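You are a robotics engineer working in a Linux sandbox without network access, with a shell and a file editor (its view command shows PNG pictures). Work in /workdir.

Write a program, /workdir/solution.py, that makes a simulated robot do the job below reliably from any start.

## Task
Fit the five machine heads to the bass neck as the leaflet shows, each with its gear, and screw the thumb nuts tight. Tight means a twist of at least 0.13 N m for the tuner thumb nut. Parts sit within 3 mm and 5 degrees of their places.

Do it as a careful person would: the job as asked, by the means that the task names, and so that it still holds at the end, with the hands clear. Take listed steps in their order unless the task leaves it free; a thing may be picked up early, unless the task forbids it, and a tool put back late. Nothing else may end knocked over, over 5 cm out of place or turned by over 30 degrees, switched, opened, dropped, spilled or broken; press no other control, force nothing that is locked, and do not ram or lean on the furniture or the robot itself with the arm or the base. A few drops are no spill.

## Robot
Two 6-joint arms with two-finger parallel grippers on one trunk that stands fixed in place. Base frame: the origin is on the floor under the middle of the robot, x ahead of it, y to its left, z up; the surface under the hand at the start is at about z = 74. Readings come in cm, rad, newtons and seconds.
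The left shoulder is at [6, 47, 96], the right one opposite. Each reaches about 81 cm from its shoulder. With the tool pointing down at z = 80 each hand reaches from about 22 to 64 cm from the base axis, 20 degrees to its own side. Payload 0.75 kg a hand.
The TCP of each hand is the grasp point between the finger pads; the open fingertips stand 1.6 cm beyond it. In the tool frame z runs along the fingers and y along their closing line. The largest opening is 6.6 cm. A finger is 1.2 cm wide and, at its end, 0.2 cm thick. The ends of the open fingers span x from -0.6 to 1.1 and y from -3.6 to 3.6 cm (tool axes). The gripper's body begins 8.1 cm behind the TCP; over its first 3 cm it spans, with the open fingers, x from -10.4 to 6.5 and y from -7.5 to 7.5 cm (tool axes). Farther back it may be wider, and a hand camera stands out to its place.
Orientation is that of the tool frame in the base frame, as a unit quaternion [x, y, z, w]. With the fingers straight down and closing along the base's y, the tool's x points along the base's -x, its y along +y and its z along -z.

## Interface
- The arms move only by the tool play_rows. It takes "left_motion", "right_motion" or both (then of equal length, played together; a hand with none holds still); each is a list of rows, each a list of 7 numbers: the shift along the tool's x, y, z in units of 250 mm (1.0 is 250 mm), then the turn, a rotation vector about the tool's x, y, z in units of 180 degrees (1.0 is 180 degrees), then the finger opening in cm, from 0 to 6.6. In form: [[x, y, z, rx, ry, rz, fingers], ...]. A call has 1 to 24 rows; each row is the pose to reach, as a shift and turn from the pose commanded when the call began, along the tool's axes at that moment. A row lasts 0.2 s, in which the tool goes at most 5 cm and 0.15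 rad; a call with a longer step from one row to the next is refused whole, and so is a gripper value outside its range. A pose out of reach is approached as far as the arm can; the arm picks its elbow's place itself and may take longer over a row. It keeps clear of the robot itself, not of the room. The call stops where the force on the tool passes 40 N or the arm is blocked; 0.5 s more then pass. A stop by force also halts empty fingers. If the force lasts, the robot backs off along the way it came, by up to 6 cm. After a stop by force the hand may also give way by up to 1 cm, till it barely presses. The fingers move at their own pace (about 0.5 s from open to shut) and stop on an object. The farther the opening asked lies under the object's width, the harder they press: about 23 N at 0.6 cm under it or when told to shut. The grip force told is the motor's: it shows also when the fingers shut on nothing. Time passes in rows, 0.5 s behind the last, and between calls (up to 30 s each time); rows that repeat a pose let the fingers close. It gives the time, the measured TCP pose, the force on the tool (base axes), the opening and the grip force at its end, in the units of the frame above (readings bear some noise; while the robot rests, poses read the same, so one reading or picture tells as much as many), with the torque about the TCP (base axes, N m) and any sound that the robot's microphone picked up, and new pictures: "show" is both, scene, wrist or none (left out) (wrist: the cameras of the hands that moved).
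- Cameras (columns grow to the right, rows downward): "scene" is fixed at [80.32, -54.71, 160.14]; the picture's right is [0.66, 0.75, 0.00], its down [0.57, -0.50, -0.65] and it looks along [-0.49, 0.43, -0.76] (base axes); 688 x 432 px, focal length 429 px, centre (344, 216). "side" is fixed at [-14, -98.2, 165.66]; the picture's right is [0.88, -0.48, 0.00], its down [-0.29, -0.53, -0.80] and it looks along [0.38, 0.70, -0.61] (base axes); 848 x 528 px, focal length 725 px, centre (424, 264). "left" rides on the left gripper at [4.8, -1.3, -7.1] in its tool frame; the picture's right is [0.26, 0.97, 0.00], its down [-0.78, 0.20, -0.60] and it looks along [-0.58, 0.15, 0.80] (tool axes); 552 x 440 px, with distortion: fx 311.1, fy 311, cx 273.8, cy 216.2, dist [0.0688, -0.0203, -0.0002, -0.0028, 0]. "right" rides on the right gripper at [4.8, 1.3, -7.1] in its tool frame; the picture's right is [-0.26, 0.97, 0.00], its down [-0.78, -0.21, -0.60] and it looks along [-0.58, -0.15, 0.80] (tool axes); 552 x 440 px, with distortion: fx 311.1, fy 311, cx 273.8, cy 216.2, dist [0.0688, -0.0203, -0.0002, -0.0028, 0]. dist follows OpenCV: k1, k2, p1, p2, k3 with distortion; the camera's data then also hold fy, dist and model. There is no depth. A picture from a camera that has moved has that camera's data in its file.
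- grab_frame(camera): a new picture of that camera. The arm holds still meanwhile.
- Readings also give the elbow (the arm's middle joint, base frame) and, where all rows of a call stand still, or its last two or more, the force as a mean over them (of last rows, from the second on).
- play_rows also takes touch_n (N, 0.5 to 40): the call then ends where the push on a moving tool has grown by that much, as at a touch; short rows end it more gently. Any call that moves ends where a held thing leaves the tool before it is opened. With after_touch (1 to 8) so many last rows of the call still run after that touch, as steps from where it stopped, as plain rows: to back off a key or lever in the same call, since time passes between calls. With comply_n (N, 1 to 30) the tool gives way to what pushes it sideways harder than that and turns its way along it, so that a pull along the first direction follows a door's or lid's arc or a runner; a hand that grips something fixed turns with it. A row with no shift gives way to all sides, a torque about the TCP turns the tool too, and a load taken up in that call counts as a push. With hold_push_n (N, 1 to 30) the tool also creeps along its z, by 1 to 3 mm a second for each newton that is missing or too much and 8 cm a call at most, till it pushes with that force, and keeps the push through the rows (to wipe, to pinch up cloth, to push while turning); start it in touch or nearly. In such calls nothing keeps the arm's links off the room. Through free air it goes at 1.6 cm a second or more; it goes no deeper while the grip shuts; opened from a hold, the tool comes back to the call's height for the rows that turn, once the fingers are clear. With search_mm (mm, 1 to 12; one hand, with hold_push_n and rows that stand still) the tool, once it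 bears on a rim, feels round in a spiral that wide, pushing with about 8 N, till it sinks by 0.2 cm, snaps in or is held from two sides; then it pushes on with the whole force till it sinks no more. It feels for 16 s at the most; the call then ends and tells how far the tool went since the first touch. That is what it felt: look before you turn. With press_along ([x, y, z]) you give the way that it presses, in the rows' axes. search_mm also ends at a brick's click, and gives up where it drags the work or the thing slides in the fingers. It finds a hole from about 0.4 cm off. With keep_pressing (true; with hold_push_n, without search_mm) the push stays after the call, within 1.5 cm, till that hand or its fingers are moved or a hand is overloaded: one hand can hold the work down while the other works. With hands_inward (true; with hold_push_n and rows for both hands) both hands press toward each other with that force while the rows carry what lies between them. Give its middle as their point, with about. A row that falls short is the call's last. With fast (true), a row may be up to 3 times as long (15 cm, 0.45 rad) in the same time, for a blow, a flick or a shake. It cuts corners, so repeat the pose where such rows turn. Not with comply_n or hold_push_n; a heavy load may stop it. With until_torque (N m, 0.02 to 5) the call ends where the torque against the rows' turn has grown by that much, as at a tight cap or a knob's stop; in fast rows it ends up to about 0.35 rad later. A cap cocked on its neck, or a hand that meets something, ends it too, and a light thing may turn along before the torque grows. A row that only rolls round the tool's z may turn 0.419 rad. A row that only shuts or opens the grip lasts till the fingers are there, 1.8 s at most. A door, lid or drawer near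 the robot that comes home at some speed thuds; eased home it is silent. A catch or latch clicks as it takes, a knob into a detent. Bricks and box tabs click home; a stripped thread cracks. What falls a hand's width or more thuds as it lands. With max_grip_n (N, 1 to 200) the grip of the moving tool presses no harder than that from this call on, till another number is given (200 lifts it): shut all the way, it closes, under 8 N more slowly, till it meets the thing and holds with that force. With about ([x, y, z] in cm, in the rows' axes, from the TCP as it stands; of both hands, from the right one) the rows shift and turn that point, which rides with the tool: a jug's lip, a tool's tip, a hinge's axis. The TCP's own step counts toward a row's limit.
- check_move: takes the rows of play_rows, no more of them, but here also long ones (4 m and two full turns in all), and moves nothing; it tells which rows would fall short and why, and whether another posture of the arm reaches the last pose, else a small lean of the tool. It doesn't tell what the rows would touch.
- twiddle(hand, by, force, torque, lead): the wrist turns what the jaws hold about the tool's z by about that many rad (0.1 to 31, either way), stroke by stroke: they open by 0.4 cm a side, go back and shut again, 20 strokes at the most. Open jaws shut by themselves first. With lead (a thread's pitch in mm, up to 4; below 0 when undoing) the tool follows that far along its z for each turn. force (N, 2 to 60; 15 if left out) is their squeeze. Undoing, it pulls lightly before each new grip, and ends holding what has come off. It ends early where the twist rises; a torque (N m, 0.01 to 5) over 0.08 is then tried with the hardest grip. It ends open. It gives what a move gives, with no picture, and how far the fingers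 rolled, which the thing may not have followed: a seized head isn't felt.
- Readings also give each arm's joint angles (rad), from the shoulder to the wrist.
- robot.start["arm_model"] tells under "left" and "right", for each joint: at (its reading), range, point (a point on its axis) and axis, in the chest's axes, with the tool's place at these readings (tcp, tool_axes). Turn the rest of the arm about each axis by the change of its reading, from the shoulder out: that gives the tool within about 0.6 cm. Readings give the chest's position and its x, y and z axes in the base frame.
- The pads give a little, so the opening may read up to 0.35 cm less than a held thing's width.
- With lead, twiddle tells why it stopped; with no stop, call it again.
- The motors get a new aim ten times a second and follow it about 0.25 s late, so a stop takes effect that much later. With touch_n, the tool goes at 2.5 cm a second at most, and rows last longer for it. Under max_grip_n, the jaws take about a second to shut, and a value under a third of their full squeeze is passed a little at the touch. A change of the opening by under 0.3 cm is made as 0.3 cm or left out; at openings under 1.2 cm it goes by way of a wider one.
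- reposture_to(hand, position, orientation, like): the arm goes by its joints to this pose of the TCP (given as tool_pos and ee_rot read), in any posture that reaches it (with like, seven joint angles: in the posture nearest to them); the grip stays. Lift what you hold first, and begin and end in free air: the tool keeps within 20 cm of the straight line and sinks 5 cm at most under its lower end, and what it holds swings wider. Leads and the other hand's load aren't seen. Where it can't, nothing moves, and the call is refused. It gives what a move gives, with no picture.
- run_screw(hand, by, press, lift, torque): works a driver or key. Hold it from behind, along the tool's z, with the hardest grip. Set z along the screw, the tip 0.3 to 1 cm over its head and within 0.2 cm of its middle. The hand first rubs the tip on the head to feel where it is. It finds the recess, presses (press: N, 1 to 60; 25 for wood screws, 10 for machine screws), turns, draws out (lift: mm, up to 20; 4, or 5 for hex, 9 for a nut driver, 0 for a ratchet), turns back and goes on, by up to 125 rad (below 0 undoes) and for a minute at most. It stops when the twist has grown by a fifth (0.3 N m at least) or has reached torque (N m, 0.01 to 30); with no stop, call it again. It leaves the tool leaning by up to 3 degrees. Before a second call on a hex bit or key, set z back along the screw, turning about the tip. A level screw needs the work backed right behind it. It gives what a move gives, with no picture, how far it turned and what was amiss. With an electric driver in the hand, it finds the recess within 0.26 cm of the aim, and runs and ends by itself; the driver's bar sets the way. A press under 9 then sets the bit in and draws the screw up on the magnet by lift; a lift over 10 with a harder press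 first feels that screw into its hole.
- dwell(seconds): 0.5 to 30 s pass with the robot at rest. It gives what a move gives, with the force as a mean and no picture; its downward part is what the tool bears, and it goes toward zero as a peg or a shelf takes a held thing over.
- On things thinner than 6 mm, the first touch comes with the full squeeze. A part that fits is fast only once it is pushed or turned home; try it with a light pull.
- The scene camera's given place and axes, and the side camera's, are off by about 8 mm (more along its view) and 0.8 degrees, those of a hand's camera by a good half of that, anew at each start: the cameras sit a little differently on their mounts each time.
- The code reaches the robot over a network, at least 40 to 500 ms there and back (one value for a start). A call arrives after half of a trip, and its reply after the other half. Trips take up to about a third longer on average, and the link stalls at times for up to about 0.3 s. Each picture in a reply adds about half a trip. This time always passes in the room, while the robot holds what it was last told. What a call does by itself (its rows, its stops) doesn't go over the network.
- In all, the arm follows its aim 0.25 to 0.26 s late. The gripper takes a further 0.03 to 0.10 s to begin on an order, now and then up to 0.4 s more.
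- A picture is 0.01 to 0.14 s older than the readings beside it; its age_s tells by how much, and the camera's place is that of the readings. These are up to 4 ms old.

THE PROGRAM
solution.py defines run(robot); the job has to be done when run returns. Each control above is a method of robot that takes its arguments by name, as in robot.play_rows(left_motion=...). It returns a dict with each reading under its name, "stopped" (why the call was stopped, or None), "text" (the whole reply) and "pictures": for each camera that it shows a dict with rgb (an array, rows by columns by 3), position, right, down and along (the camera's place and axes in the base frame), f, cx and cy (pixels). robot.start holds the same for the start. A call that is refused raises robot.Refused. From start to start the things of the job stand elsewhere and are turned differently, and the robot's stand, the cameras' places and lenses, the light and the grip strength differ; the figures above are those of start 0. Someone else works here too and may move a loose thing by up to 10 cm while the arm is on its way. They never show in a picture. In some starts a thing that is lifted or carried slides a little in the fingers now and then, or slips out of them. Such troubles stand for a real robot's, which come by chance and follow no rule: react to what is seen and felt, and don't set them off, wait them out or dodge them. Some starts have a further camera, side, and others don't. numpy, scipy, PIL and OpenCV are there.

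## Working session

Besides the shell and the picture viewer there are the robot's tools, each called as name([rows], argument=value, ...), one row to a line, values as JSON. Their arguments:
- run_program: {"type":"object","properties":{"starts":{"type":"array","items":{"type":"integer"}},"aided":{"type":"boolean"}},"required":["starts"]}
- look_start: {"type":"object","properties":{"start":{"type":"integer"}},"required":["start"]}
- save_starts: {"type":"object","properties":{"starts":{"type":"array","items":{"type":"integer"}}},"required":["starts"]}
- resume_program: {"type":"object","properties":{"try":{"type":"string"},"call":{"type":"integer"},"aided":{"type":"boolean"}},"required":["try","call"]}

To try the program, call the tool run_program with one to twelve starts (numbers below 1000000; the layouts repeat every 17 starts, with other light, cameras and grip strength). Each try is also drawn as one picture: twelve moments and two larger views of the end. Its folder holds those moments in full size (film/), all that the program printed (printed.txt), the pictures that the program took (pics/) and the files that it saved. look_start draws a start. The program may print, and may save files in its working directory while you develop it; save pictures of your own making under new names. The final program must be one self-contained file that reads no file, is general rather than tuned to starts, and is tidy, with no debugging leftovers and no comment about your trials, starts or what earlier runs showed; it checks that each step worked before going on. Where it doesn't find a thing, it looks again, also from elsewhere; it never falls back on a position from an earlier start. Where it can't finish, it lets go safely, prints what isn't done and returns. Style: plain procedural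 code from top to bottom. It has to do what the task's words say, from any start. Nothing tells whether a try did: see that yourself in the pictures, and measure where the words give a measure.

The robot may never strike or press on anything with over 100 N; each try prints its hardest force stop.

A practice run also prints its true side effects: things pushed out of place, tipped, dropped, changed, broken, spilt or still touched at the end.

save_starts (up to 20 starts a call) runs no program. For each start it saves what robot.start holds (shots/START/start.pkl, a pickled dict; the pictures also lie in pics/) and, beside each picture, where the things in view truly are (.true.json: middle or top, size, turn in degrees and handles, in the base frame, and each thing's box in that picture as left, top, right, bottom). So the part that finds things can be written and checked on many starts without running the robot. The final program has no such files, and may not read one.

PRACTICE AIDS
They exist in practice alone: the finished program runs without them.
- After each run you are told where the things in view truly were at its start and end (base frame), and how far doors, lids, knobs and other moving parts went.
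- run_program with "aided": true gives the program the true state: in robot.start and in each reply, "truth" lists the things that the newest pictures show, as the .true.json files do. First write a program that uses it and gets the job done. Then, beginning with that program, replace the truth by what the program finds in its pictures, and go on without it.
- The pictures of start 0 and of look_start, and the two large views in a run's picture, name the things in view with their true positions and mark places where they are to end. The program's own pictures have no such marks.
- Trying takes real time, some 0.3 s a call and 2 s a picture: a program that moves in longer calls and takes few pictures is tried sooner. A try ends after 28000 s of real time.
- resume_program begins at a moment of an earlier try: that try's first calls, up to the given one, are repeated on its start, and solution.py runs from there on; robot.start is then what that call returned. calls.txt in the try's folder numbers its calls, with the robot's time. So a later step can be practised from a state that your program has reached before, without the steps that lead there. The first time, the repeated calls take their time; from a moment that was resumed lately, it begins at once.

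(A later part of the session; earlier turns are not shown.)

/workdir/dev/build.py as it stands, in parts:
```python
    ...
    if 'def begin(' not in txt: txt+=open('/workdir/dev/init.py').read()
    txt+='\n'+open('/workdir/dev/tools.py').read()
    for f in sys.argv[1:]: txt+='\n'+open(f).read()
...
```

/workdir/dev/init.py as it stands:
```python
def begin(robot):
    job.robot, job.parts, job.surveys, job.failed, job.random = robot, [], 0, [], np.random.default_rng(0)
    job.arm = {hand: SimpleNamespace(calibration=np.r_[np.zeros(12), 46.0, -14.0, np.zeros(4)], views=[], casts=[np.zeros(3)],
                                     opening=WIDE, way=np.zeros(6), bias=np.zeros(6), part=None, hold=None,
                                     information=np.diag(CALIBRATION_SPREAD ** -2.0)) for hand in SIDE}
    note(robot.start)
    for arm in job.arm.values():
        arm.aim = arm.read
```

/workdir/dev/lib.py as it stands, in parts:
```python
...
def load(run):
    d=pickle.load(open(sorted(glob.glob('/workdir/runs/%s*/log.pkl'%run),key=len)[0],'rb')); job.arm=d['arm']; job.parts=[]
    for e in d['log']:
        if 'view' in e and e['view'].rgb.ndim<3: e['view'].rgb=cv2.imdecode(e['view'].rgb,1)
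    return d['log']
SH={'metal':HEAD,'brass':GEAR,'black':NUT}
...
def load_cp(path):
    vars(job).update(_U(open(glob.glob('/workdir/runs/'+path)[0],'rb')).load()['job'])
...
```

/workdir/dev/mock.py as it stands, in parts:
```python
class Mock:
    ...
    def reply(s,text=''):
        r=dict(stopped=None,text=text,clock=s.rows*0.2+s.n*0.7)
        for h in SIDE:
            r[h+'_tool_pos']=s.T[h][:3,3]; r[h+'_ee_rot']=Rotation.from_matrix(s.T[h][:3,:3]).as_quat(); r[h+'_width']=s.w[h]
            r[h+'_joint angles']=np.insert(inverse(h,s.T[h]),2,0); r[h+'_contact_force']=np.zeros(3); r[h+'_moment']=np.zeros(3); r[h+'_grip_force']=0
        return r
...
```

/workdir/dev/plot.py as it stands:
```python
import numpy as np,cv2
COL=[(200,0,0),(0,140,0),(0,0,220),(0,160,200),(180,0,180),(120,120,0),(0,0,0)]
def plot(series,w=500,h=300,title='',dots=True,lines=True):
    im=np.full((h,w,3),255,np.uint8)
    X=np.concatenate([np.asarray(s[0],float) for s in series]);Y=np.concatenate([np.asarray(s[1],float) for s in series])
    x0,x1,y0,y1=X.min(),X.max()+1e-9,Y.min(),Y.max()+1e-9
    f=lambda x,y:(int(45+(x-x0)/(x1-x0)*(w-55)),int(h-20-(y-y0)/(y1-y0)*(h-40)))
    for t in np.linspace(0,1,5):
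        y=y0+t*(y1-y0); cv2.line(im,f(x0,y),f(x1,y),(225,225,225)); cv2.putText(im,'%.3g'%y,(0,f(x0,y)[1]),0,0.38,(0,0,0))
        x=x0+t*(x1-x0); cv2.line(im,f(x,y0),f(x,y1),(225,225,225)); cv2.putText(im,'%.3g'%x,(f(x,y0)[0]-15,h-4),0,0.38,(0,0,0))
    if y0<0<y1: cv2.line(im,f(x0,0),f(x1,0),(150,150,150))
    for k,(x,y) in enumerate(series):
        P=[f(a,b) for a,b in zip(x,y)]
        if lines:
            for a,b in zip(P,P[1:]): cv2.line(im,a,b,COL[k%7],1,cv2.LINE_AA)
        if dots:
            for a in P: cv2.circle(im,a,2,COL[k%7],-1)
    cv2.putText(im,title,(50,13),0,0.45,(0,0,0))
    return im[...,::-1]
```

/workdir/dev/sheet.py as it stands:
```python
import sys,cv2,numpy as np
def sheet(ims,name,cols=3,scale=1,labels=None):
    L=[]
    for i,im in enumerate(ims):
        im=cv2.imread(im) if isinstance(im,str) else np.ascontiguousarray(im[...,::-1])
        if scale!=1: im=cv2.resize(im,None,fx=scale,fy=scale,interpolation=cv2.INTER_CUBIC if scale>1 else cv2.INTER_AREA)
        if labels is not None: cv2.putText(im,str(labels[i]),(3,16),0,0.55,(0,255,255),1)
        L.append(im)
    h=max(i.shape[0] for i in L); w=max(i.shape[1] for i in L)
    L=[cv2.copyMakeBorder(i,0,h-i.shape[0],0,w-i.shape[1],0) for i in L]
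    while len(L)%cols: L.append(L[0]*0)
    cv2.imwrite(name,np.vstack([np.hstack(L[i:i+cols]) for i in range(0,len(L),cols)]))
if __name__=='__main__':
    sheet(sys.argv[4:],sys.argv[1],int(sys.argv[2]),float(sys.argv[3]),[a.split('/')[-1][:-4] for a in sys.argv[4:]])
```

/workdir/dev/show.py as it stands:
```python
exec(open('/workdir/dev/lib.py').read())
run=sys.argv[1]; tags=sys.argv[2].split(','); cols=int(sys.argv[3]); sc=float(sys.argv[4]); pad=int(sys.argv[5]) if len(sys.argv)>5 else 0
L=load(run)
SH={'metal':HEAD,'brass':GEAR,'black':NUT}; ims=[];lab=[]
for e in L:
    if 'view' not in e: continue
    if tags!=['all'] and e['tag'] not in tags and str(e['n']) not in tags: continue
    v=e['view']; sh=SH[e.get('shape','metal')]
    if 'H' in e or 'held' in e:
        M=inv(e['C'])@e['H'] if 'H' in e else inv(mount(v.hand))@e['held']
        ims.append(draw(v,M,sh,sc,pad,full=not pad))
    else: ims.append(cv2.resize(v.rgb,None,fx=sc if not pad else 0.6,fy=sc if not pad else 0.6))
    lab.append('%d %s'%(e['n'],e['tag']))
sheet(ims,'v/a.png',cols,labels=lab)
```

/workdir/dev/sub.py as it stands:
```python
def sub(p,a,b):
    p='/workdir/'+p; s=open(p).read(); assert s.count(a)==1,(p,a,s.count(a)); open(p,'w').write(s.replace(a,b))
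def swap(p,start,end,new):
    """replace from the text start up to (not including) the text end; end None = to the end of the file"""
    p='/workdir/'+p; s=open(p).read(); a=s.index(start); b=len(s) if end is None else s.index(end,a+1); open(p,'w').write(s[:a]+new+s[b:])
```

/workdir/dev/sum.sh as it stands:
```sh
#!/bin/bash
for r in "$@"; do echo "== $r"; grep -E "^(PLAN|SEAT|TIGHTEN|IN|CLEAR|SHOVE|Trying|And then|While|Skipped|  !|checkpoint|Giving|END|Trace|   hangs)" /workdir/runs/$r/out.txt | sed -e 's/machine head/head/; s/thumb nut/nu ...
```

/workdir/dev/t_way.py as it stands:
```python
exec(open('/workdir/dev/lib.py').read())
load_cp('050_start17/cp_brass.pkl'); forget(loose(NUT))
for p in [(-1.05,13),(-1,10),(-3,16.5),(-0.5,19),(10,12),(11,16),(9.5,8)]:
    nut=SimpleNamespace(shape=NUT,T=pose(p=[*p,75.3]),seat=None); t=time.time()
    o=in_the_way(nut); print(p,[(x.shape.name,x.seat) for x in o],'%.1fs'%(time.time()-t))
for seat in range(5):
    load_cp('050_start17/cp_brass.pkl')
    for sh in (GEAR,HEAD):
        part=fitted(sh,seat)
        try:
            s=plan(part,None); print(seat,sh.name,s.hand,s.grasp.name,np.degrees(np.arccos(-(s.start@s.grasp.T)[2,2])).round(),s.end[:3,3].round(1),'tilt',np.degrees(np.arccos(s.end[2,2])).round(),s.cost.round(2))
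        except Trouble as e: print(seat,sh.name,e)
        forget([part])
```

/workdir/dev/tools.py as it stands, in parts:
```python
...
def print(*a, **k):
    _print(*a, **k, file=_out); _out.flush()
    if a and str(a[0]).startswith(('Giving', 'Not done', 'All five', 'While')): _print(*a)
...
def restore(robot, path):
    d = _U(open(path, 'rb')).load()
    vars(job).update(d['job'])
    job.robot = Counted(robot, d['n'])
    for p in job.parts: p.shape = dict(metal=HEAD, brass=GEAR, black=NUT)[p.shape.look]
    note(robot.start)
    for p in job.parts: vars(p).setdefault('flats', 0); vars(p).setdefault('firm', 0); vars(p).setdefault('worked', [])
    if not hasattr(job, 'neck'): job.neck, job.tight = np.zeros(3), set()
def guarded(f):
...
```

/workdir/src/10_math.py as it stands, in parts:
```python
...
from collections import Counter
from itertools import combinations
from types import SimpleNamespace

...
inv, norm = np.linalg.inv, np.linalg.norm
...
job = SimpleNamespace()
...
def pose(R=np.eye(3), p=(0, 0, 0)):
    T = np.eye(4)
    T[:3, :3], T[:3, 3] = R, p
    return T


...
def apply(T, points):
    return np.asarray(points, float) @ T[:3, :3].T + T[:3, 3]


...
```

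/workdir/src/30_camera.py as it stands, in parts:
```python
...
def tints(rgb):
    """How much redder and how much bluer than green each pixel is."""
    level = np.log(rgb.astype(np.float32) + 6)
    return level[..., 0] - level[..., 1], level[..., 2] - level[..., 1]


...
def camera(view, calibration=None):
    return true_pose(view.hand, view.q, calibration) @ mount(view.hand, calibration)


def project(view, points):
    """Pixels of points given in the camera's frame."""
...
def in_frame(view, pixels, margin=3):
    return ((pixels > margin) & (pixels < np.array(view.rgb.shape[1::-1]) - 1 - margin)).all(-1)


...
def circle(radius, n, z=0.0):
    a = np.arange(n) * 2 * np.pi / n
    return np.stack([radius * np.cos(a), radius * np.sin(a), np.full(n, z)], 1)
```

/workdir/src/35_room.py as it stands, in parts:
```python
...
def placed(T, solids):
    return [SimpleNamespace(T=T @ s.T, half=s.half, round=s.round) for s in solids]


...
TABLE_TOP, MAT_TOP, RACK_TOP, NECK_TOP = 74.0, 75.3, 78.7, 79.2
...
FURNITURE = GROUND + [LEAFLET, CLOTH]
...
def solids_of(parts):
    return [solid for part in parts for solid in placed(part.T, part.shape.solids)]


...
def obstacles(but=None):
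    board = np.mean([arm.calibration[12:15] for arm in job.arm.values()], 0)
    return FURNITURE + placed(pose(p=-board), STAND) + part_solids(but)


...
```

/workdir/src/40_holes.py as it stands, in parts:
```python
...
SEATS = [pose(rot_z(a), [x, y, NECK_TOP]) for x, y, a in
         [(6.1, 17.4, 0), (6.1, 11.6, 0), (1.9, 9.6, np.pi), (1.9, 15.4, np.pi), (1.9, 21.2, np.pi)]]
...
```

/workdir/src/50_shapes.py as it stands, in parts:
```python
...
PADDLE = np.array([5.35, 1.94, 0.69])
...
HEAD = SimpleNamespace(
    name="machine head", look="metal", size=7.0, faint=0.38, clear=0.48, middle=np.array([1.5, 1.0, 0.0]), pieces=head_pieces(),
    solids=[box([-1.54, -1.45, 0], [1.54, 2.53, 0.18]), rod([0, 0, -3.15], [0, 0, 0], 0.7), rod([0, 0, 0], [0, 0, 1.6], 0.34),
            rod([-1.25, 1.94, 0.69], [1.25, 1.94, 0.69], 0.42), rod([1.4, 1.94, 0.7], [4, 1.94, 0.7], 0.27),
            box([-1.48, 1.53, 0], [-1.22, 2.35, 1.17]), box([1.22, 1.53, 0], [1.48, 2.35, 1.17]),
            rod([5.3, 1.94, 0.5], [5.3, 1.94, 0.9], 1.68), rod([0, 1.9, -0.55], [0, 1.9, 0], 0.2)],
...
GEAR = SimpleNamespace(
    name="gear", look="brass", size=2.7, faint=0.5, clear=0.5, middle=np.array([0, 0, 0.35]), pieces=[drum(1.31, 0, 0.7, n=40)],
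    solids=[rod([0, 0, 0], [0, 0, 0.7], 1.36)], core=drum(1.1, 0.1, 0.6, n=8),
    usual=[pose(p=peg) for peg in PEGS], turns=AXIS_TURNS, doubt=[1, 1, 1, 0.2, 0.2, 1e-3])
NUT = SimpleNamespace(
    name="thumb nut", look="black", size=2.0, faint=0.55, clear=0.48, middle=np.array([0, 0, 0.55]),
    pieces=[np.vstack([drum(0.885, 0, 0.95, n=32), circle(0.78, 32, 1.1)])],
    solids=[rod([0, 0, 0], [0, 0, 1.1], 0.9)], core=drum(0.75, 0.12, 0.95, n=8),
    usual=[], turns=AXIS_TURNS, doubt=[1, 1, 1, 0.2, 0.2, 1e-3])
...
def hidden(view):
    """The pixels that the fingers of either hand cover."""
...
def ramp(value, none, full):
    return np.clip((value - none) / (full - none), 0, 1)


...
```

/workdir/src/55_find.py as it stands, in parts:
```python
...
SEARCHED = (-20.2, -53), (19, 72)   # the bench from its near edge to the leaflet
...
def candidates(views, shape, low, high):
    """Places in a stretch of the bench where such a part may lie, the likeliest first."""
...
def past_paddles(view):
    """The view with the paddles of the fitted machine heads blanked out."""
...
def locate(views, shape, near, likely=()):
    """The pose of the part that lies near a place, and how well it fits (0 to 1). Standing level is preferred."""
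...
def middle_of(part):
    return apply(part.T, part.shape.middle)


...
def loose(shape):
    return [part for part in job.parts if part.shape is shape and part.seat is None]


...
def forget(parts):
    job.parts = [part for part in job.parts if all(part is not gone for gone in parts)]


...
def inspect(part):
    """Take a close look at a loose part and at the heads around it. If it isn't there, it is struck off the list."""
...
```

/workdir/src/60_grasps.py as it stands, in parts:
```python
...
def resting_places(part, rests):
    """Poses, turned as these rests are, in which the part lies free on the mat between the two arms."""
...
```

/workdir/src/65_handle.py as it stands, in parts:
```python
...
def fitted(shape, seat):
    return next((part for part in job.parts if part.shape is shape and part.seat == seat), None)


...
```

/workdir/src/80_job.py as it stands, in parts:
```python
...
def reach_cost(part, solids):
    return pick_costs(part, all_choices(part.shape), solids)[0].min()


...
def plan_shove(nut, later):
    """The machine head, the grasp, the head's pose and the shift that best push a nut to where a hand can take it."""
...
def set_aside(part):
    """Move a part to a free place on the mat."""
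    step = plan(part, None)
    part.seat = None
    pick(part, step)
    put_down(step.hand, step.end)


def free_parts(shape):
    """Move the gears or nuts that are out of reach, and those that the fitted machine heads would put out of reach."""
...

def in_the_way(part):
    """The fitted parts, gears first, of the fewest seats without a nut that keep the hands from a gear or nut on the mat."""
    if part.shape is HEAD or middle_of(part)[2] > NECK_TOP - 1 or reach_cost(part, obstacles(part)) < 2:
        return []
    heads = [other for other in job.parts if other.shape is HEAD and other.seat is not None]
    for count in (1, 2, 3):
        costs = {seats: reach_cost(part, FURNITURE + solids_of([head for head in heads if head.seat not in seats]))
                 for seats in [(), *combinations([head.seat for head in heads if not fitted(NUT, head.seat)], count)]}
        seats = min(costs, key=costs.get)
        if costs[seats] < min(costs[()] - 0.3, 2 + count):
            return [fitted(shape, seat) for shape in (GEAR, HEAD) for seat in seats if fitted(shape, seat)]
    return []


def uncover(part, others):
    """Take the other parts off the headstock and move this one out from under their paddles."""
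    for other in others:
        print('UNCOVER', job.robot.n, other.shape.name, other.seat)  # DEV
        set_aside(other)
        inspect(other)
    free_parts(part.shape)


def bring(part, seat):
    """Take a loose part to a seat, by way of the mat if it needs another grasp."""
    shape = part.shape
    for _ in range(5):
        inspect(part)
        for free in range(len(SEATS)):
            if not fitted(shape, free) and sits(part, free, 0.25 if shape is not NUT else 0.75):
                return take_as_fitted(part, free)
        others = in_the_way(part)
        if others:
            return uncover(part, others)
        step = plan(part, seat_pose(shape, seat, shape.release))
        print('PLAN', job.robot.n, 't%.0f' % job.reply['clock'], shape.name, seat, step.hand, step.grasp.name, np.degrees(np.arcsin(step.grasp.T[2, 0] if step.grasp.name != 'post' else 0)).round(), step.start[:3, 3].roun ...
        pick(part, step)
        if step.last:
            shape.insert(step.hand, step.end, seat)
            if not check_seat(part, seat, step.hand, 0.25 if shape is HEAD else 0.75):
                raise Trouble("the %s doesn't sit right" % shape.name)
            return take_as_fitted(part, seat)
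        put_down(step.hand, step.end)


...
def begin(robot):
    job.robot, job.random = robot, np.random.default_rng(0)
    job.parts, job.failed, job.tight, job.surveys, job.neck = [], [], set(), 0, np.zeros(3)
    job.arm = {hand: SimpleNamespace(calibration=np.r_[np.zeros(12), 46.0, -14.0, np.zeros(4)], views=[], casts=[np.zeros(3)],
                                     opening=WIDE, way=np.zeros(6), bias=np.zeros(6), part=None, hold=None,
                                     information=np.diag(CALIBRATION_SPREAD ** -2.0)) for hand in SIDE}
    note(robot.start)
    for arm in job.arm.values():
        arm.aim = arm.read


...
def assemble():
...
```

```bash
cd /workdir && cat > dev/t_way2.py <<'E'
exec(open('/workdir/dev/lib.py').read())
for run in ('050_start17','050_start25'):
  load_cp(run+'/cp_brass.pkl'); forget(loose(NUT))
  heads=[p for p in job.parts if p.shape is HEAD]
  for p in [(10,12),(11,16),(9.5,8),(12,13),(13,15),(14,13),(10,19)]:
    nut=SimpleNamespace(shape=NUT,T=pose(p=[*p,75.3]),seat=None)
    print(run,p,[(s,round(float(reach_cost(nut,FURNITURE+solids_of([h for h in heads if h.seat not in s]))),1)) for s in [(),(0,),(1,),(0,1),(0,1,2),(0,1,3),(0,1,2,3,4)]])
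E
python3 dev/t_way2.py
```

```text
050_start17 (10, 12) [((), inf), ((0,), inf), ((1,), inf), ((0, 1), inf), ((0, 1, 2), inf), ((0, 1, 3), inf), ((0, 1, 2, 3, 4), inf)]
050_start17 (11, 16) [((), inf), ((0,), inf), ((1,), inf), ((0, 1), inf), ((0, 1, 2), inf), ((0, 1, 3), inf), ((0, 1, 2, 3, 4), inf)]
050_start17 (9.5, 8) [((), inf), ((0,), inf), ((1,), inf), ((0, 1), inf), ((0, 1, 2), inf), ((0, 1, 3), inf), ((0, 1, 2, 3, 4), inf)]
050_start17 (12, 13) [((), inf), ((0,), inf), ((1,), 1.6), ((0, 1), 1.6), ((0, 1, 2), 1.6), ((0, 1, 3), 1.6), ((0, 1, 2, 3, 4), 1.6)]
050_start17 (13, 15) [((), inf), ((0,), inf), ((1,), 1.5), ((0, 1), 1.5), ((0, 1, 2), 1.5), ((0, 1, 3), 1.5), ((0, 1, 2, 3, 4), 1.5)]
050_start17 (14, 13) [((), inf), ((0,), inf), ((1,), 2.0), ((0, 1), 2.0), ((0, 1, 2), 1.0), ((0, 1, 3), 1.7), ((0, 1, 2, 3, 4), 1.0)]
050_start17 (10, 19) [((), inf), ((0,), inf), ((1,), inf), ((0, 1), inf), ((0, 1, 2), inf), ((0, 1, 3), inf), ((0, 1, 2, 3, 4), inf)]
050_start25 (10, 12) [((), inf), ((0,), inf), ((1,), inf), ((0, 1), inf), ((0, 1, 2), inf), ((0, 1, 3), inf), ((0, 1, 2, 3, 4), inf)]
050_start25 (11, 16) [((), inf), ((0,), inf), ((1,), inf), ((0, 1), inf), ((0, 1, 2), inf), ((0, 1, 3), inf), ((0, 1, 2, 3, 4), inf)]
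050_start25 (9.5, 8) [((), inf), ((0,), inf), ((1,), inf), ((0, 1), inf), ((0, 1, 2), inf), ((0, 1, 3), inf), ((0, 1, 2, 3, 4), inf)]
050_start25 (12, 13) [((), inf), ((0,), inf), ((1,), inf), ((0, 1), inf), ((0, 1, 2), inf), ((0, 1, 3), inf), ((0, 1, 2, 3, 4), inf)]
050_start25 (13, 15) [((), inf), ((0,), inf), ((1,), inf), ((0, 1), inf), ((0, 1, 2), inf), ((0, 1, 3), inf), ((0, 1, 2, 3, 4), inf)]
050_start25 (14, 13) [((), inf), ((0,), inf), ((1,), inf), ((0, 1), inf), ((0, 1, 2), inf), ((0, 1, 3), inf), ((0, 1, 2, 3, 4), inf)]
050_start25 (10, 19) [((), inf), ((0,), inf), ((1,), inf), ((0, 1), inf), ((0, 1, 2), inf), ((0, 1, 3), inf), ((0, 1, 2, 3, 4), inf)]
```

```bash
cd /workdir && cat > dev/t_way3.py <<'E'
exec(open('/workdir/dev/lib.py').read())
run=sys.argv[1]
for p in [(10,12),(11,16),(9.5,8),(13,15),(10,19),(8.3,-8),(-0.3,-12),(0.6,-20)]:
    load_cp(run+'/cp_brass.pkl'); forget(loose(NUT)); job.robot=SimpleNamespace(n=0)
    nut=SimpleNamespace(shape=NUT,T=pose(p=[*p,75.3]),seat=None); job.parts.append(nut)
    c=reach_cost(nut,obstacles(nut))
    near=sorted(range(5),key=lambda s:norm((apply(SEATS[s],PADDLE)-middle_of(nut))[:2]))
    near=[s for k,s in enumerate(near) if k==0 or norm((apply(SEATS[s],PADDLE)-middle_of(nut))[:2])<7]
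    for s in near:
        forget([fitted(GEAR,s)]); h=fitted(HEAD,s); h.seat=None; h.T=resting_places(h,HEAD.rests)[0]
    t=time.time(); later=[solid for seat in SEATS for solid in placed(seat, HEAD.solids)]
    print(run,p,'cost %.1f'%c,near,end=' ')
    try: plan_shove(nut,later)
    except Trouble as e: print(e)
E
export OMP_NUM_THREADS=1; python3 dev/t_way3.py 050_start17 > /tmp/a.txt & python3 dev/t_way3.py 050_start25 > /tmp/b.txt; wait; cat /tmp/a.txt /tmp/b.txt
```

```text
050_start17 (10, 12) cost inf [1] the thumb nut can't be pushed anywhere
050_start17 (11, 16) cost inf [1, 0] SHOVE 0 3.0849870565692536 right stud [-12.    4.   76.9] [10.7 15.1 83. ] [0. 8. 0.]
050_start17 (9.5, 8) cost inf [1] the thumb nut can't be pushed anywhere
050_start17 (13, 15) cost inf [1, 0] SHOVE 0 3.1816672652376057 right stud [-12.    4.   76.9] [12.7 17.3 83. ] [-0. -8.  0.]
050_start17 (10, 19) cost inf [0, 1] the thumb nut can't be pushed anywhere
050_start17 (8.3, -8) cost 0.4 [2] SHOVE 0 2.8508548265595994 right post [-12.    4.   76.9] [12.3 -5.7 81.7] [-0. -5.  0.]
050_start17 (-0.3, -12) cost 0.0 [2] the thumb nut can't be pushed anywhere
050_start17 (0.6, -20) cost 0.9 [2] the thumb nut can't be pushed anywhere
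050_start25 (10, 12) cost inf [1] the thumb nut can't be pushed anywhere
050_start25 (11, 16) cost inf [1, 0] SHOVE 0 3.5670677905445443 right stud [-9.  16.  76.9] [10.7 15.1 83. ] [0. 8. 0.]
050_start25 (9.5, 8) cost inf [1] the thumb nut can't be pushed anywhere
050_start25 (13, 15) cost inf [1, 0] SHOVE 0 3.5252330326679315 right stud [-9.  16.  76.9] [12.7 17.3 83. ] [ -0. -11.   0.]
050_start25 (10, 19) cost inf [0, 1] the thumb nut can't be pushed anywhere
050_start25 (8.3, -8) cost 0.7 [2] SHOVE 0 2.5155976734406966 right plate [-12.   22.   76.9] [12.3 -5.7 81.7] [-0. -5.  0.]
050_start25 (-0.3, -12) cost 0.0 [2] the thumb nut can't be pushed anywhere
050_start25 (0.6, -20) cost 1.0 [2] the thumb nut can't be pushed anywhere
```

```bash
cd /workdir && cat > /tmp/p.py <<'E'
exec(open('/workdir/dev/sub.py').read())
sub('src/10_math.py','from itertools import combinations\n','')
swap('src/80_job.py','def in_the_way(part):','def bring(','''def in_the_way(part):
    """The machine heads without a nut that must come off to take a gear or nut from the mat, or to push a nut with."""
    if part.shape is HEAD or middle_of(part)[2] > NECK_TOP - 1 or reach_cost(part, obstacles(part)) < 2:
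        return []
    heads = {seat: fitted(HEAD, seat) for seat in range(len(SEATS))}
    apart = {seat: norm(apply(head.T, PADDLE) - middle_of(part)) for seat, head in heads.items() if not fitted(NUT, seat)}
    bare = sorted(apart, key=apart.get)
    costs = [reach_cost(part, FURNITURE + solids_of([heads[seat] for seat in heads if seat not in bare[:count]])) for count in range(4)]
    for count in (1, 2, 3):
        if costs[count] < min(costs[0] - 0.3, 2 + count):
            return bare[:count]
    return bare[:1] + [seat for seat in bare[1:2] if apart[seat] < 8] if part.shape is NUT and np.isinf(costs[0]) else []


def uncover(part, seats):
    """Take the gears and machine heads off these seats and move the part to where a hand can take it."""
    job.undone += 1
    for other in [fitted(shape, seat) for shape in (GEAR, HEAD) for seat in seats if fitted(shape, seat)]:
        print('UNCOVER', job.robot.n, other.shape.name, other.seat)  # DEV
        set_aside(other)
        inspect(other)
    free_parts(part.shape)


''')
sub('src/80_job.py','''        others = in_the_way(part)
        if others:
            return uncover(part, others)
''','''        seats = in_the_way(part) if job.undone < 3 else []
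        if seats:
            return uncover(part, seats)
''')
sub('src/80_job.py','''"""The machine heads without a nut that must come off to take''','''"""The seats without a nut whose machine heads must come off to take''')
sub('src/80_job.py','job.parts, job.failed, job.tight, job.surveys, job.neck = [], [], set(), 0, np.zeros(3)','job.parts, job.failed, job.tight, job.neck = [], [], set(), np.zeros(3)\n    job.surveys = job.undone = 0')
sub('dev/tools.py',"    if not hasattr(job, 'neck')","    vars(job).setdefault('undone', 0)\n    if not hasattr(job, 'neck')")
sub('dev/sum.sh','|CLEAR|','|CLEAR|UNCOVER|')
E
python3 /tmp/p.py; cat > exp/e27.py <<'E'
_to_do=to_do
def to_do(): return [s for s in _to_do() if s[0] is not NUT or s[1]<1]
@guarded
def run(robot):
    restore(robot,'/workdir/runs/050_start17/cp_brass.pkl')
    assemble()
    print('END', job.robot.n, job.reply['clock'])
E
python3 dev/build.py exp/e27.py; sed -i 's/o=in_the_way(nut); print(p,\[(x.shape.name,x.seat) for x in o\]/o=in_the_way(nut); print(p,o/' dev/t_way.py; python3 dev/t_way.py | head -7
```

```text
(-1.05, 13) [3] 1.8s
(-1, 10) [2] 2.2s
(-3, 16.5) [4] 1.5s
(-0.5, 19) [4] 1.7s
(10, 12) [1] 1.2s
(11, 16) [1, 0] 1.0s
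(9.5, 8) [1] 1.3s
```

resume_program(try="050_start17", call=612)

```text
start 17: the program ran to its end; ended at 1699 s after 180 calls; force stops 0; side effects: none; picture: runs/052_start17/film.png
truly, at the start (base frame, cm): machine head middle [43.3, 39.9, 75.2], turned 135.0 degrees; tuner gear middle [36.9, -21.0, 76.4], turned -90.0 degrees; machine head middle [50.1, 26.8, 76.5], turned 110.0 degrees; tuner gear middle [36.9, -26.6, 76.4], turned -90.0 degrees; machine head middle [34.9, 2.4, 76.5], turned -120.0 degrees; tuner gear middle [36.9, -32.2, 76.4], turned -90.0 degrees; machine head middle [34.3, 33.2, 75.6], turned -36.0 degrees; tuner gear middle [36.9, -37.8, 76.4], turned -90.0 degrees; machine head middle [37.0, 16.7, 76.5], turned 176.0 degrees; tuner gear middle [36.9, -43.4, 76.4], turned -90.0 degrees; tuner thumb nut middle [36.4, -9.4, 75.8], turned -165.0 degrees; tuner thumb nut middle [53.8, -21.8, 75.8], turned 47.0 degrees; tuner thumb nut middle [29.3, -8.7, 75.8], turned 109.0 degrees; tuner thumb nut middle [43.0, -35.1, 75.8], turned -118.0 degrees; tuner thumb nut middle [43.1, -48.1, 75.8], turned -50.0 degrees; neck work board middle [43.1, -17.5, 76.3], turned -90.0 degrees
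truly, at the end (base frame, cm): machine head middle [42.3, 2.6, 78.4], turned -90.0 degrees; tuner gear middle [49.3, -0.1, 79.7], turned -128.0 degrees; machine head middle [42.3, -9.0, 78.4], turned -90.0 degrees; tuner gear middle [49.3, -5.9, 79.7], turned -110.0 degrees; machine head middle [52.0, 0.8, 78.4], turned 87.0 degrees; tuner gear middle [45.0, -8.0, 79.7], turned -22.0 degrees; machine head middle [42.3, -3.3, 78.4], turned -90.0 degrees; tuner gear middle [45.0, 3.6, 79.7], turned -166.0 degrees; machine head middle [52.0, -4.8, 78.4], turned 91.0 degrees; tuner gear middle [45.0, -2.2, 79.7], turned 41.0 degrees; tuner thumb nut middle [42.0, -4.5, 75.8], turned -159.0 degrees; tuner thumb nut middle [53.8, -21.8, 75.8], turned 47.0 degrees; tuner thumb nut middle [49.2, -0.1, 80.6], turned 156.0 degrees; tuner thumb nut middle [43.0, -35.1, 75.8], turned -118.0 degrees; tuner thumb nut middle [43.1, -48.1, 75.8], turned -50.0 degrees; neck work board middle [43.1, -17.5, 76.3], turned -90.0 degrees
```

```bash
cd /workdir; dev/sum.sh 052_start17; python3 dev/show.py 052_start17 inspect 6 2.5 45
```

```text
== 052_start17
checkpoint black0_0 call 612 clock 1217.0
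Trying again: no nut lies where one was seen
checkpoint black0_1 call 618 clock 1231.0
PLAN 652 t1331 nut 0 left rim -28 [-13.8 8.8 75.3] tilt 0 [ 6.1 17.4 80.6] 0.32 q 0.90
 hangs? down 0.73 up 0.12 by 0.98
IN nut after 0 [0.01 0.03 0.02]
SEAT nut 0 [-0. 0.3 0.69] [-2.8 -2.2 -0.3] q 0.63
checkpoint black0_2 call 695 clock 1431.7
TIGHTEN 695 t1432 0 left lean -35 half 0.79 cost 0.18
SEAT nut 0 [-0.01 -0. 0.03] [1. 0. 0.2] q 0.84
END 792 1698.7
```

View /workdir/v/a.png

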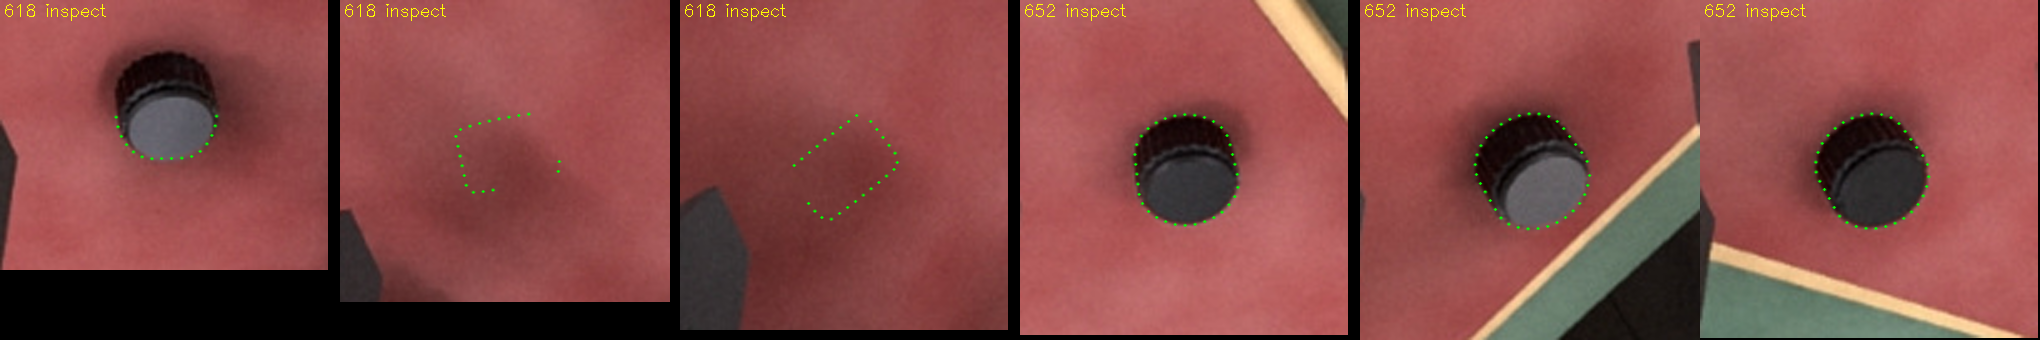

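```bash
cd /workdir && cat > dev/t_under4.py <<'E'
exec(open('/workdir/dev/lib.py').read())
L=load('052_start17'); V=[e['view'] for e in L if e['tag']=='survey']
load_cp('052_start17/cp_black0_2.pkl'); print([(middle_of(p).round(1),round(p.quality,2)) for p in loose(NUT)])
load_cp('052_start17/cp_black0_1.pkl'); print([(middle_of(p).round(1),round(p.quality,2)) for p in loose(NUT)])
forget(loose(NUT)); W=[past_paddles(v) for v in V]
for p in candidates(W,NUT,*SEARCHED)[:14]:
    T,q=locate(W,NUT,p); print(p.round(1),None if T is None else apply(T,NUT.middle).round(1),round(q,2))
P=np.array([-1.1,13,75.9]); ims=[]
for v in W:
    l=apply(inv(camera(v)),P); px=project(v,l)
    if in_frame(v,px,0) and l[2]>3:
        im=v.rgb.copy(); im[hidden(v)>0]//=2; cv2.circle(im,tuple(px.astype(int).tolist()),16,(0,255,0),1); ims.append(im)
sheet(ims,'v/a.png',3)
E
python3 dev/t_under4.py
```

```text
[(array([ -0.1, -17.6,  75.9]), np.float32(0.8)), (array([ -0. , -30.6,  75.8]), np.float32(0.77)), (array([10.7, -4.3, 75.9]), np.float32(0.77))]
[(array([10.7, -4.3, 75.9]), np.float32(0.82)), (array([-13.8,   8.8,  75.8]), np.float32(0.76)), (array([ -0.1, -17.6,  75.9]), np.float32(0.72)), (array([ -0. , -30.6,  75.8]), np.float32(0.71))]
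[10.7 -4.4 75.9] [10.7 -4.3 75.9] 0.77
[-13.9   8.8  75.9] [-13.8   8.8  75.9] 0.79
[  0.2 -30.5  75.9] [ -0.  -30.6  75.8] 0.77
[-0.7 13.3 75.9] [-0.6 13.1 75.8] 0.37
[  0.2 -17.6  75.9] [ -0.1 -17.6  75.9] 0.8
[ 5.9 23.2 75.9] [ 5.7 22.5 75.9] 0.0
[ 6.8  6.7 75.9] [ 6.2  6.9 75.8] 0.0
[ 1.7 -2.3 75.9] [ 2.5 -1.6 75.2] 0.0
[ 0.2 20.2 75.9] [ 1.2 20.2 74.9] 0.0
[-20.2   5.5  74.5] [-19.5   4.5  75.8] 0.0
[-20.2   2.8  74.5] [-21.3   1.6  74. ] 0.0
[ 0.2 16.9 75.9] [ 1.2 16.1 74.9] 0.0
[-20.2 -31.7  74.5] [-20.7 -33.   76.5] 0.0
[ 1.7  4.3 76.6] [ 2.2  5.  76.9] 0.0
```

View /workdir/v/a.png

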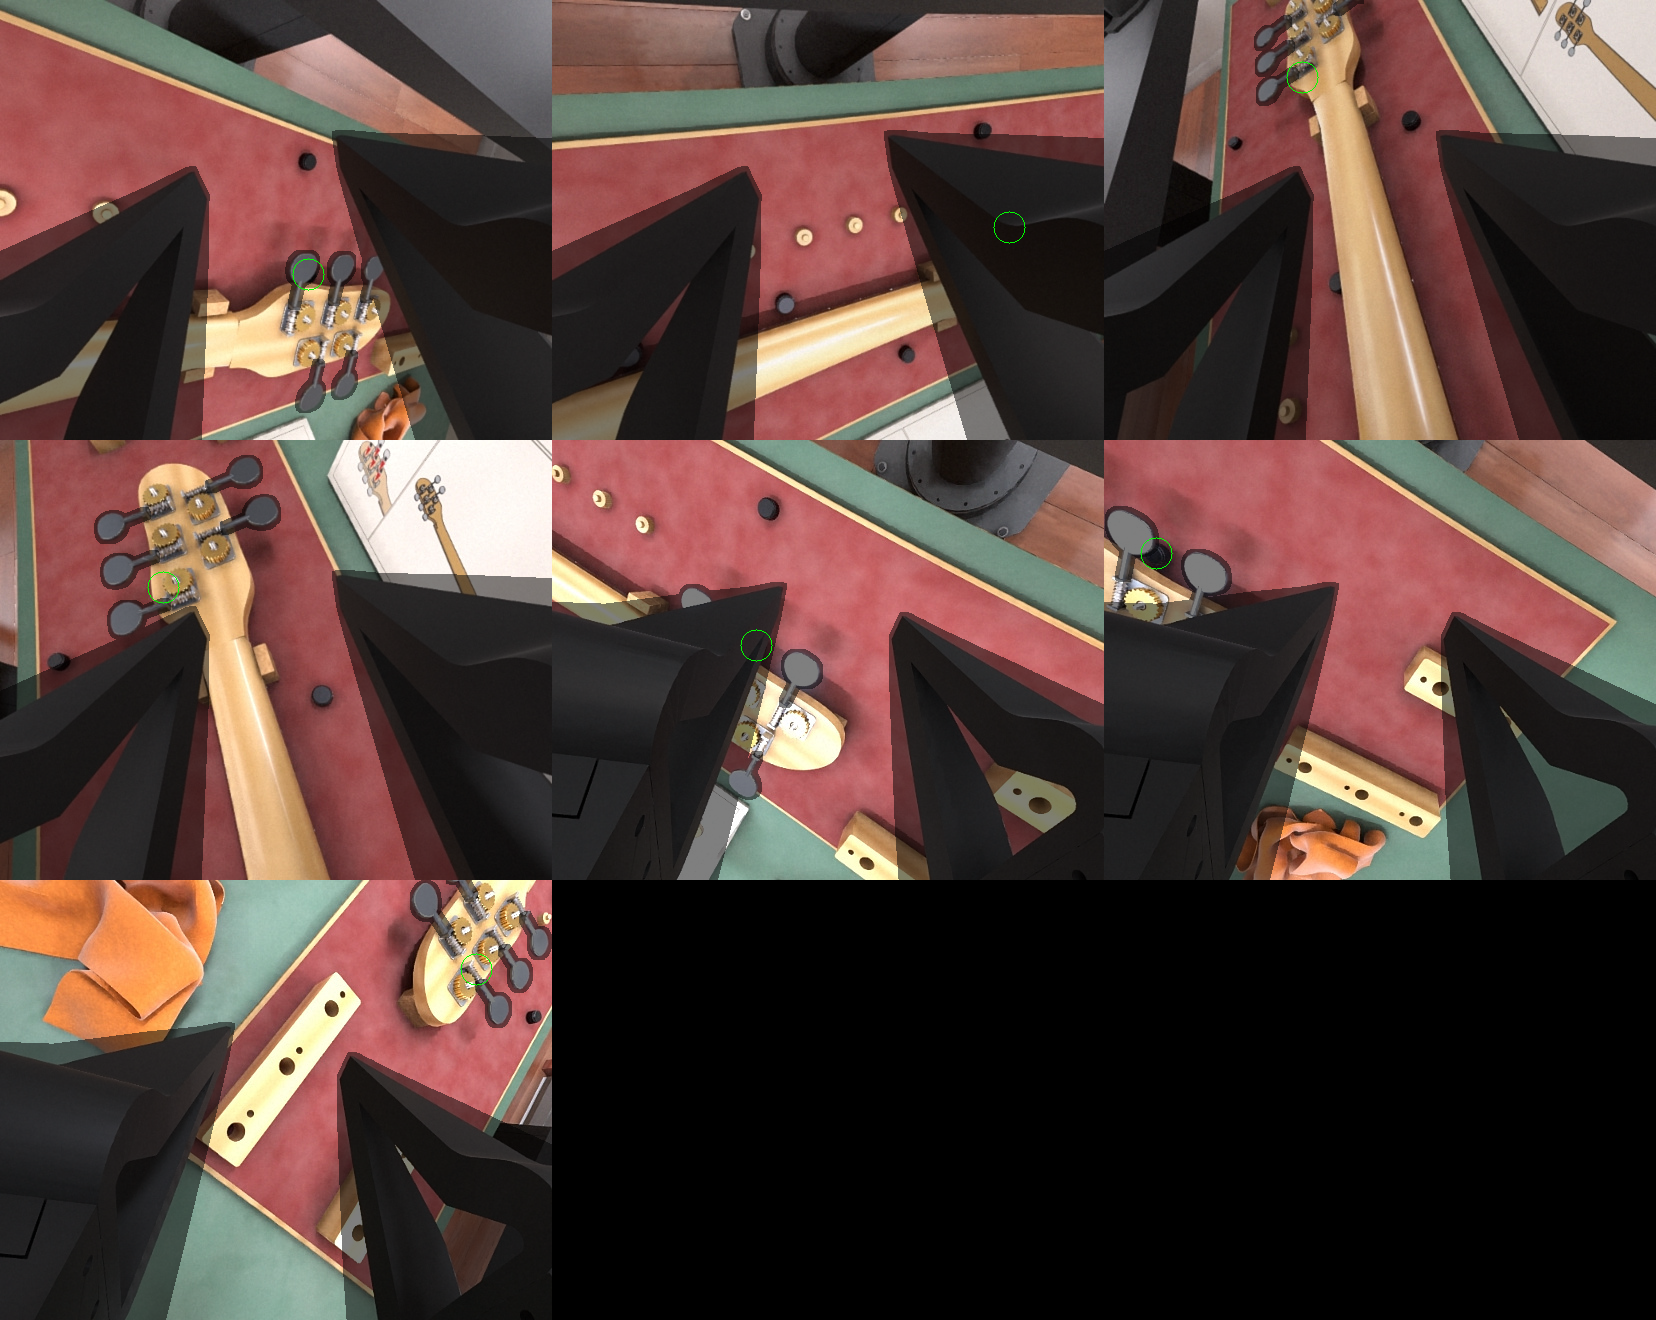

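```bash
cd /workdir && cat dev/t_seat.py; cat > dev/t_like.py <<'E'
exec(open('/workdir/dev/lib.py').read())
_like=likeness
def mk(base,lo,hi):
    def likeness(view,look):
        if look!='black' or look in view.maps: return _like(view,look)
        rgb = cv2.GaussianBlur(view.rgb.astype(np.float32), (0, 0), 0.7)
        rgb *= 1 + (view.gains - 1) * ramp(rgb.min(2, keepdims=True), 250, 210)
        red, blue = tints(rgb); green = rgb[..., 1]
        grey = ramp(red, 0.5, 0.25) * ramp(red, -0.14, -0.06) * ramp(blue, -0.25, -0.15)
        shade = rgb.max(2) / np.percentile(rgb.max(2)[::8, ::8], 65)
        like = np.maximum(grey * ramp(green, 180, 150) * ramp(shade, 1.0, 0.8), np.interp(shade,[lo,hi,0.44],[1,base,0]))
        view.maps[look]=like.astype(np.float32); return view.maps[look]
    return likeness
cases=[]
for run,P in (('051_start17',[(-1.1,13)]),('050_start17',[(0,-30.6),(-0.1,-17.6),(10.7,-4.3),(-13.8,8.8)]),('045_start10',[(-18.05,10)]),('050_start19',[(-0.6,0.4),(-18.4,-9.3),(-0.4,-29.3)]),('050_start24',[(-1,-7.2),(0.3,-17)]),('050_start63',[(-2.3,-5.8)])):
    L=load(run); arm=job.arm; G={}
    for e in L:
        if e['tag']=='inspect' and e['shape']=='black' and 'H' in e: G.setdefault(e['n'],[]).append(e)
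    for p in P:
        k=0
        for n,es in G.items():
            if norm(es[0]['H'][:2,3]-p)<1 and k<7: cases.append((run,n,arm,es,np.array([*p,75.85 if p[0]>-17 else 74.55]))); k+=1
for run,n,arm,es,p in cases[int(sys.argv[1])::2]:
    job.arm=arm; job.parts=[SimpleNamespace(shape=SH[a],T=T,seat=s) for a,T,s in es[0]['parts']]; s=''
    for a in ((1,.1,.28),(.6,.14,.28),(.5,.12,.26),(.65,.1,.3)):
        likeness=mk(*a)
        for e in es: e['view'].maps={}
        T,q=locate([past_paddles(e['view']) for e in es],NUT,p); s+=' | q %.2f %s'%(q,(apply(T,NUT.middle)-p).round(2))
    print(run,n,s,flush=True)
E
export OMP_NUM_THREADS=1; python3 dev/t_like.py 0 > /tmp/a.txt & python3 dev/t_like.py 1 > /tmp/b.txt; wait; cat /tmp/a.txt /tmp/b.txt | sort
```

```text
exec(open('/workdir/dev/lib.py').read())
for run in sys.argv[2:]:
    st=int(run.split('start')[1])
    d=pickle.load(open('/workdir/runs/%s/log.pkl'%run,'rb')); job.arm=d['arm']; G={}
    for e in d['log']:
        if e['tag']=='seat' and e['shape'] in sys.argv[1].split(','): G.setdefault(e['n'],[]).append(e)
    for n,es in G.items():
        sh=SH[es[0]['shape']]; V=[e['view'] for e in es]; H=es[0]['H']
        for v in V: v.rgb=cv2.imdecode(v.rgb,1)
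        job.parts=[SimpleNamespace(shape=SH[a],T=T,seat=s) for a,T,s in es[0]['parts']]
        me=min((p for p in job.parts if p.shape is sh),key=lambda p:norm(p.T[:3,3]-H[:3,3]))
        seat=min(range(5),key=lambda k:norm(SEATS[k][:2,3]-H[:2,3])); job.neck=np.zeros(3)
        goal=seat_pose(sh,seat,sh.level); tilt=0.05 if sh is HEAD else 0.02
        T,q=refit(me,V,[0.3,0.3,0.5,tilt,tilt,tilt],(10,8,6,4,3,2),shifted(goal,0.25*UP))
        G0=pose(p=[*(T if sh is HEAD else goal)[:2,3],NECK_TOP+0.17])
        fr=[likeness(v,'matt brass')[silhouette(v,M@G0,GEAR)>hidden(v)].mean() for v,M in on_board(V)]
        print(st,n,sh.look,seat,(T-goal)[:3,3].round(2),'q %.2f'%q,'matt',np.round(fr,2),flush=True)
045_start10 1186  | q 0.41 [0.02 0.08 0.24] | q 0.72 [-0.15  0.09  0.32] | q 0.72 [-0.14  0.09  0.32] | q 0.73 [-0.15  0.09  0.31]
045_start10 1192  | q 0.76 [-0.08  0.08  0.35] | q 0.76 [-0.08  0.08  0.36] | q 0.74 [-0.09  0.08  0.37] | q 0.75 [-0.08  0.08  0.35]
045_start10 705  | q 0.48 [-0.02  0.02  0.26] | q 0.49 [-0.02  0.01  0.26] | q 0.73 [-0.01  0.01  0.29] | q 0.49 [-0.02  0.01  0.26]
050_start17 1050  | q 0.66 [-0.    0.01  0.06] | q 0.73 [-0.01  0.01  0.06] | q 0.76 [-0.01  0.01  0.06] | q 0.72 [-0.01  0.01  0.06]
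050_start17 1139  | q 0.62 [-0.02  0.01  0.09] | q 0.72 [-0.02  0.01  0.09] | q 0.77 [-0.02  0.01  0.09] | q 0.71 [-0.03  0.01  0.09]
050_start17 1178  | q 0.70 [ 0.01 -0.01  0.06] | q 0.76 [ 0.   -0.01  0.06] | q 0.79 [ 0.   -0.01  0.06] | q 0.76 [ 0.   -0.01  0.06]
050_start17 1184  | q 0.65 [-0.02 -0.    0.08] | q 0.74 [-0.01 -0.    0.08] | q 0.77 [-0.01 -0.    0.08] | q 0.72 [-0.01 -0.    0.08]
050_start17 1260  | q 0.69 [-0.01  0.    0.07] | q 0.77 [-0.02  0.01  0.08] | q 0.81 [-0.02  0.01  0.08] | q 0.76 [-0.02  0.    0.08]
050_start17 1266  | q 0.83 [0.   0.01 0.03] | q 0.88 [0.   0.02 0.03] | q 0.90 [0.   0.02 0.04] | q 0.88 [0.   0.02 0.03]
050_start17 625  | q 0.89 [ 0.    0.01 -0.01] | q 0.85 [ 0.    0.01 -0.01] | q 0.83 [ 0.    0.01 -0.01] | q 0.85 [ 0.    0.01 -0.01]
050_start17 772  | q 0.91 [-0.   -0.04  0.04] | q 0.87 [-0.   -0.04  0.04] | q 0.84 [-0.   -0.04  0.04] | q 0.87 [-0.   -0.04  0.04]
050_start17 912  | q 0.73 [-0.01 -0.02  0.09] | q 0.83 [-0.02 -0.01  0.08] | q 0.85 [-0.02 -0.01  0.08] | q 0.81 [-0.02 -0.01  0.09]
050_start19 1020  | q 0.93 [-0.27  0.2  -0.02] | q 0.91 [-0.28  0.2  -0.02] | q 0.89 [-0.28  0.2  -0.02] | q 0.91 [-0.27  0.2  -0.02]
050_start19 1185  | q 0.73 [-0.41 -0.02 -0.14] | q 0.79 [-0.41 -0.02 -0.13] | q 0.79 [-0.41 -0.02 -0.13] | q 0.78 [-0.41 -0.02 -0.13]
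050_start19 740  | q 0.88 [-0.13  0.04 -0.04] | q 0.90 [-0.13  0.04 -0.04] | q 0.88 [-0.13  0.04 -0.04] | q 0.90 [-0.13  0.04 -0.04]
050_start24 1233  | q 0.63 [-0.15 -0.03 -0.04] | q 0.76 [-0.16 -0.03 -0.04] | q 0.81 [-0.17 -0.03 -0.03] | q 0.75 [-0.17 -0.03 -0.04]
050_start24 1410  | q 0.66 [-0.13 -0.02 -0.05] | q 0.76 [-0.13 -0.02 -0.04] | q 0.79 [-0.13 -0.02 -0.04] | q 0.72 [-0.13 -0.02 -0.04]
050_start24 842  | q 0.91 [-0.1  -0.03 -0.06] | q 0.87 [-0.1  -0.03 -0.06] | q 0.85 [-0.1  -0.03 -0.06] | q 0.88 [-0.1  -0.03 -0.06]
050_start63 1275  | q 0.89 [ 0.16  0.05 -0.02] | q 0.85 [ 0.16  0.05 -0.02] | q 0.83 [ 0.16  0.05 -0.01] | q 0.85 [ 0.16  0.05 -0.02]
051_start17 1446  | q 0.60 [ 0.04 -0.01 -0.  ] | q 0.69 [ 0.03  0.   -0.  ] | q 0.73 [ 0.02  0.01 -0.  ] | q 0.67 [ 0.03  0.   -0.  ]
051_start17 1458  | q 0.65 [ 0.01 -0.01  0.01] | q 0.79 [ 0.01 -0.01  0.  ] | q 0.82 [ 0.01 -0.01 -0.  ] | q 0.75 [ 0.01 -0.01  0.  ]
051_start17 1472  | q 0.51 [ 0.12 -0.05 -0.01] | q 0.67 [ 0.07  0.01 -0.  ] | q 0.70 [ 0.07  0.02 -0.  ] | q 0.62 [ 0.07  0.01 -0.  ]
051_start17 1516  | q 0.72 [0.16 0.01 0.04] | q 0.72 [ 0.17 -0.03  0.04] | q 0.73 [ 0.17 -0.04  0.03] | q 0.71 [ 0.17 -0.01  0.04]
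051_start17 1522  | q 0.49 [ 0.09 -0.02 -0.02] | q 0.68 [ 0.04  0.03 -0.01] | q 0.74 [ 0.03  0.03 -0.01] | q 0.65 [ 0.04  0.03 -0.01]
051_start17 1556  | q 0.54 [ 0.14 -0.03 -0.03] | q 0.69 [ 0.05  0.02 -0.02] | q 0.73 [ 0.04  0.02 -0.02] | q 0.67 [ 0.06  0.01 -0.02]
051_start17 1569  | q 0.52 [ 0.07  0.   -0.  ] | q 0.64 [0.04 0.04 0.  ] | q 0.71 [0.03 0.04 0.01] | q 0.61 [ 0.04  0.03 -0.  ]
```

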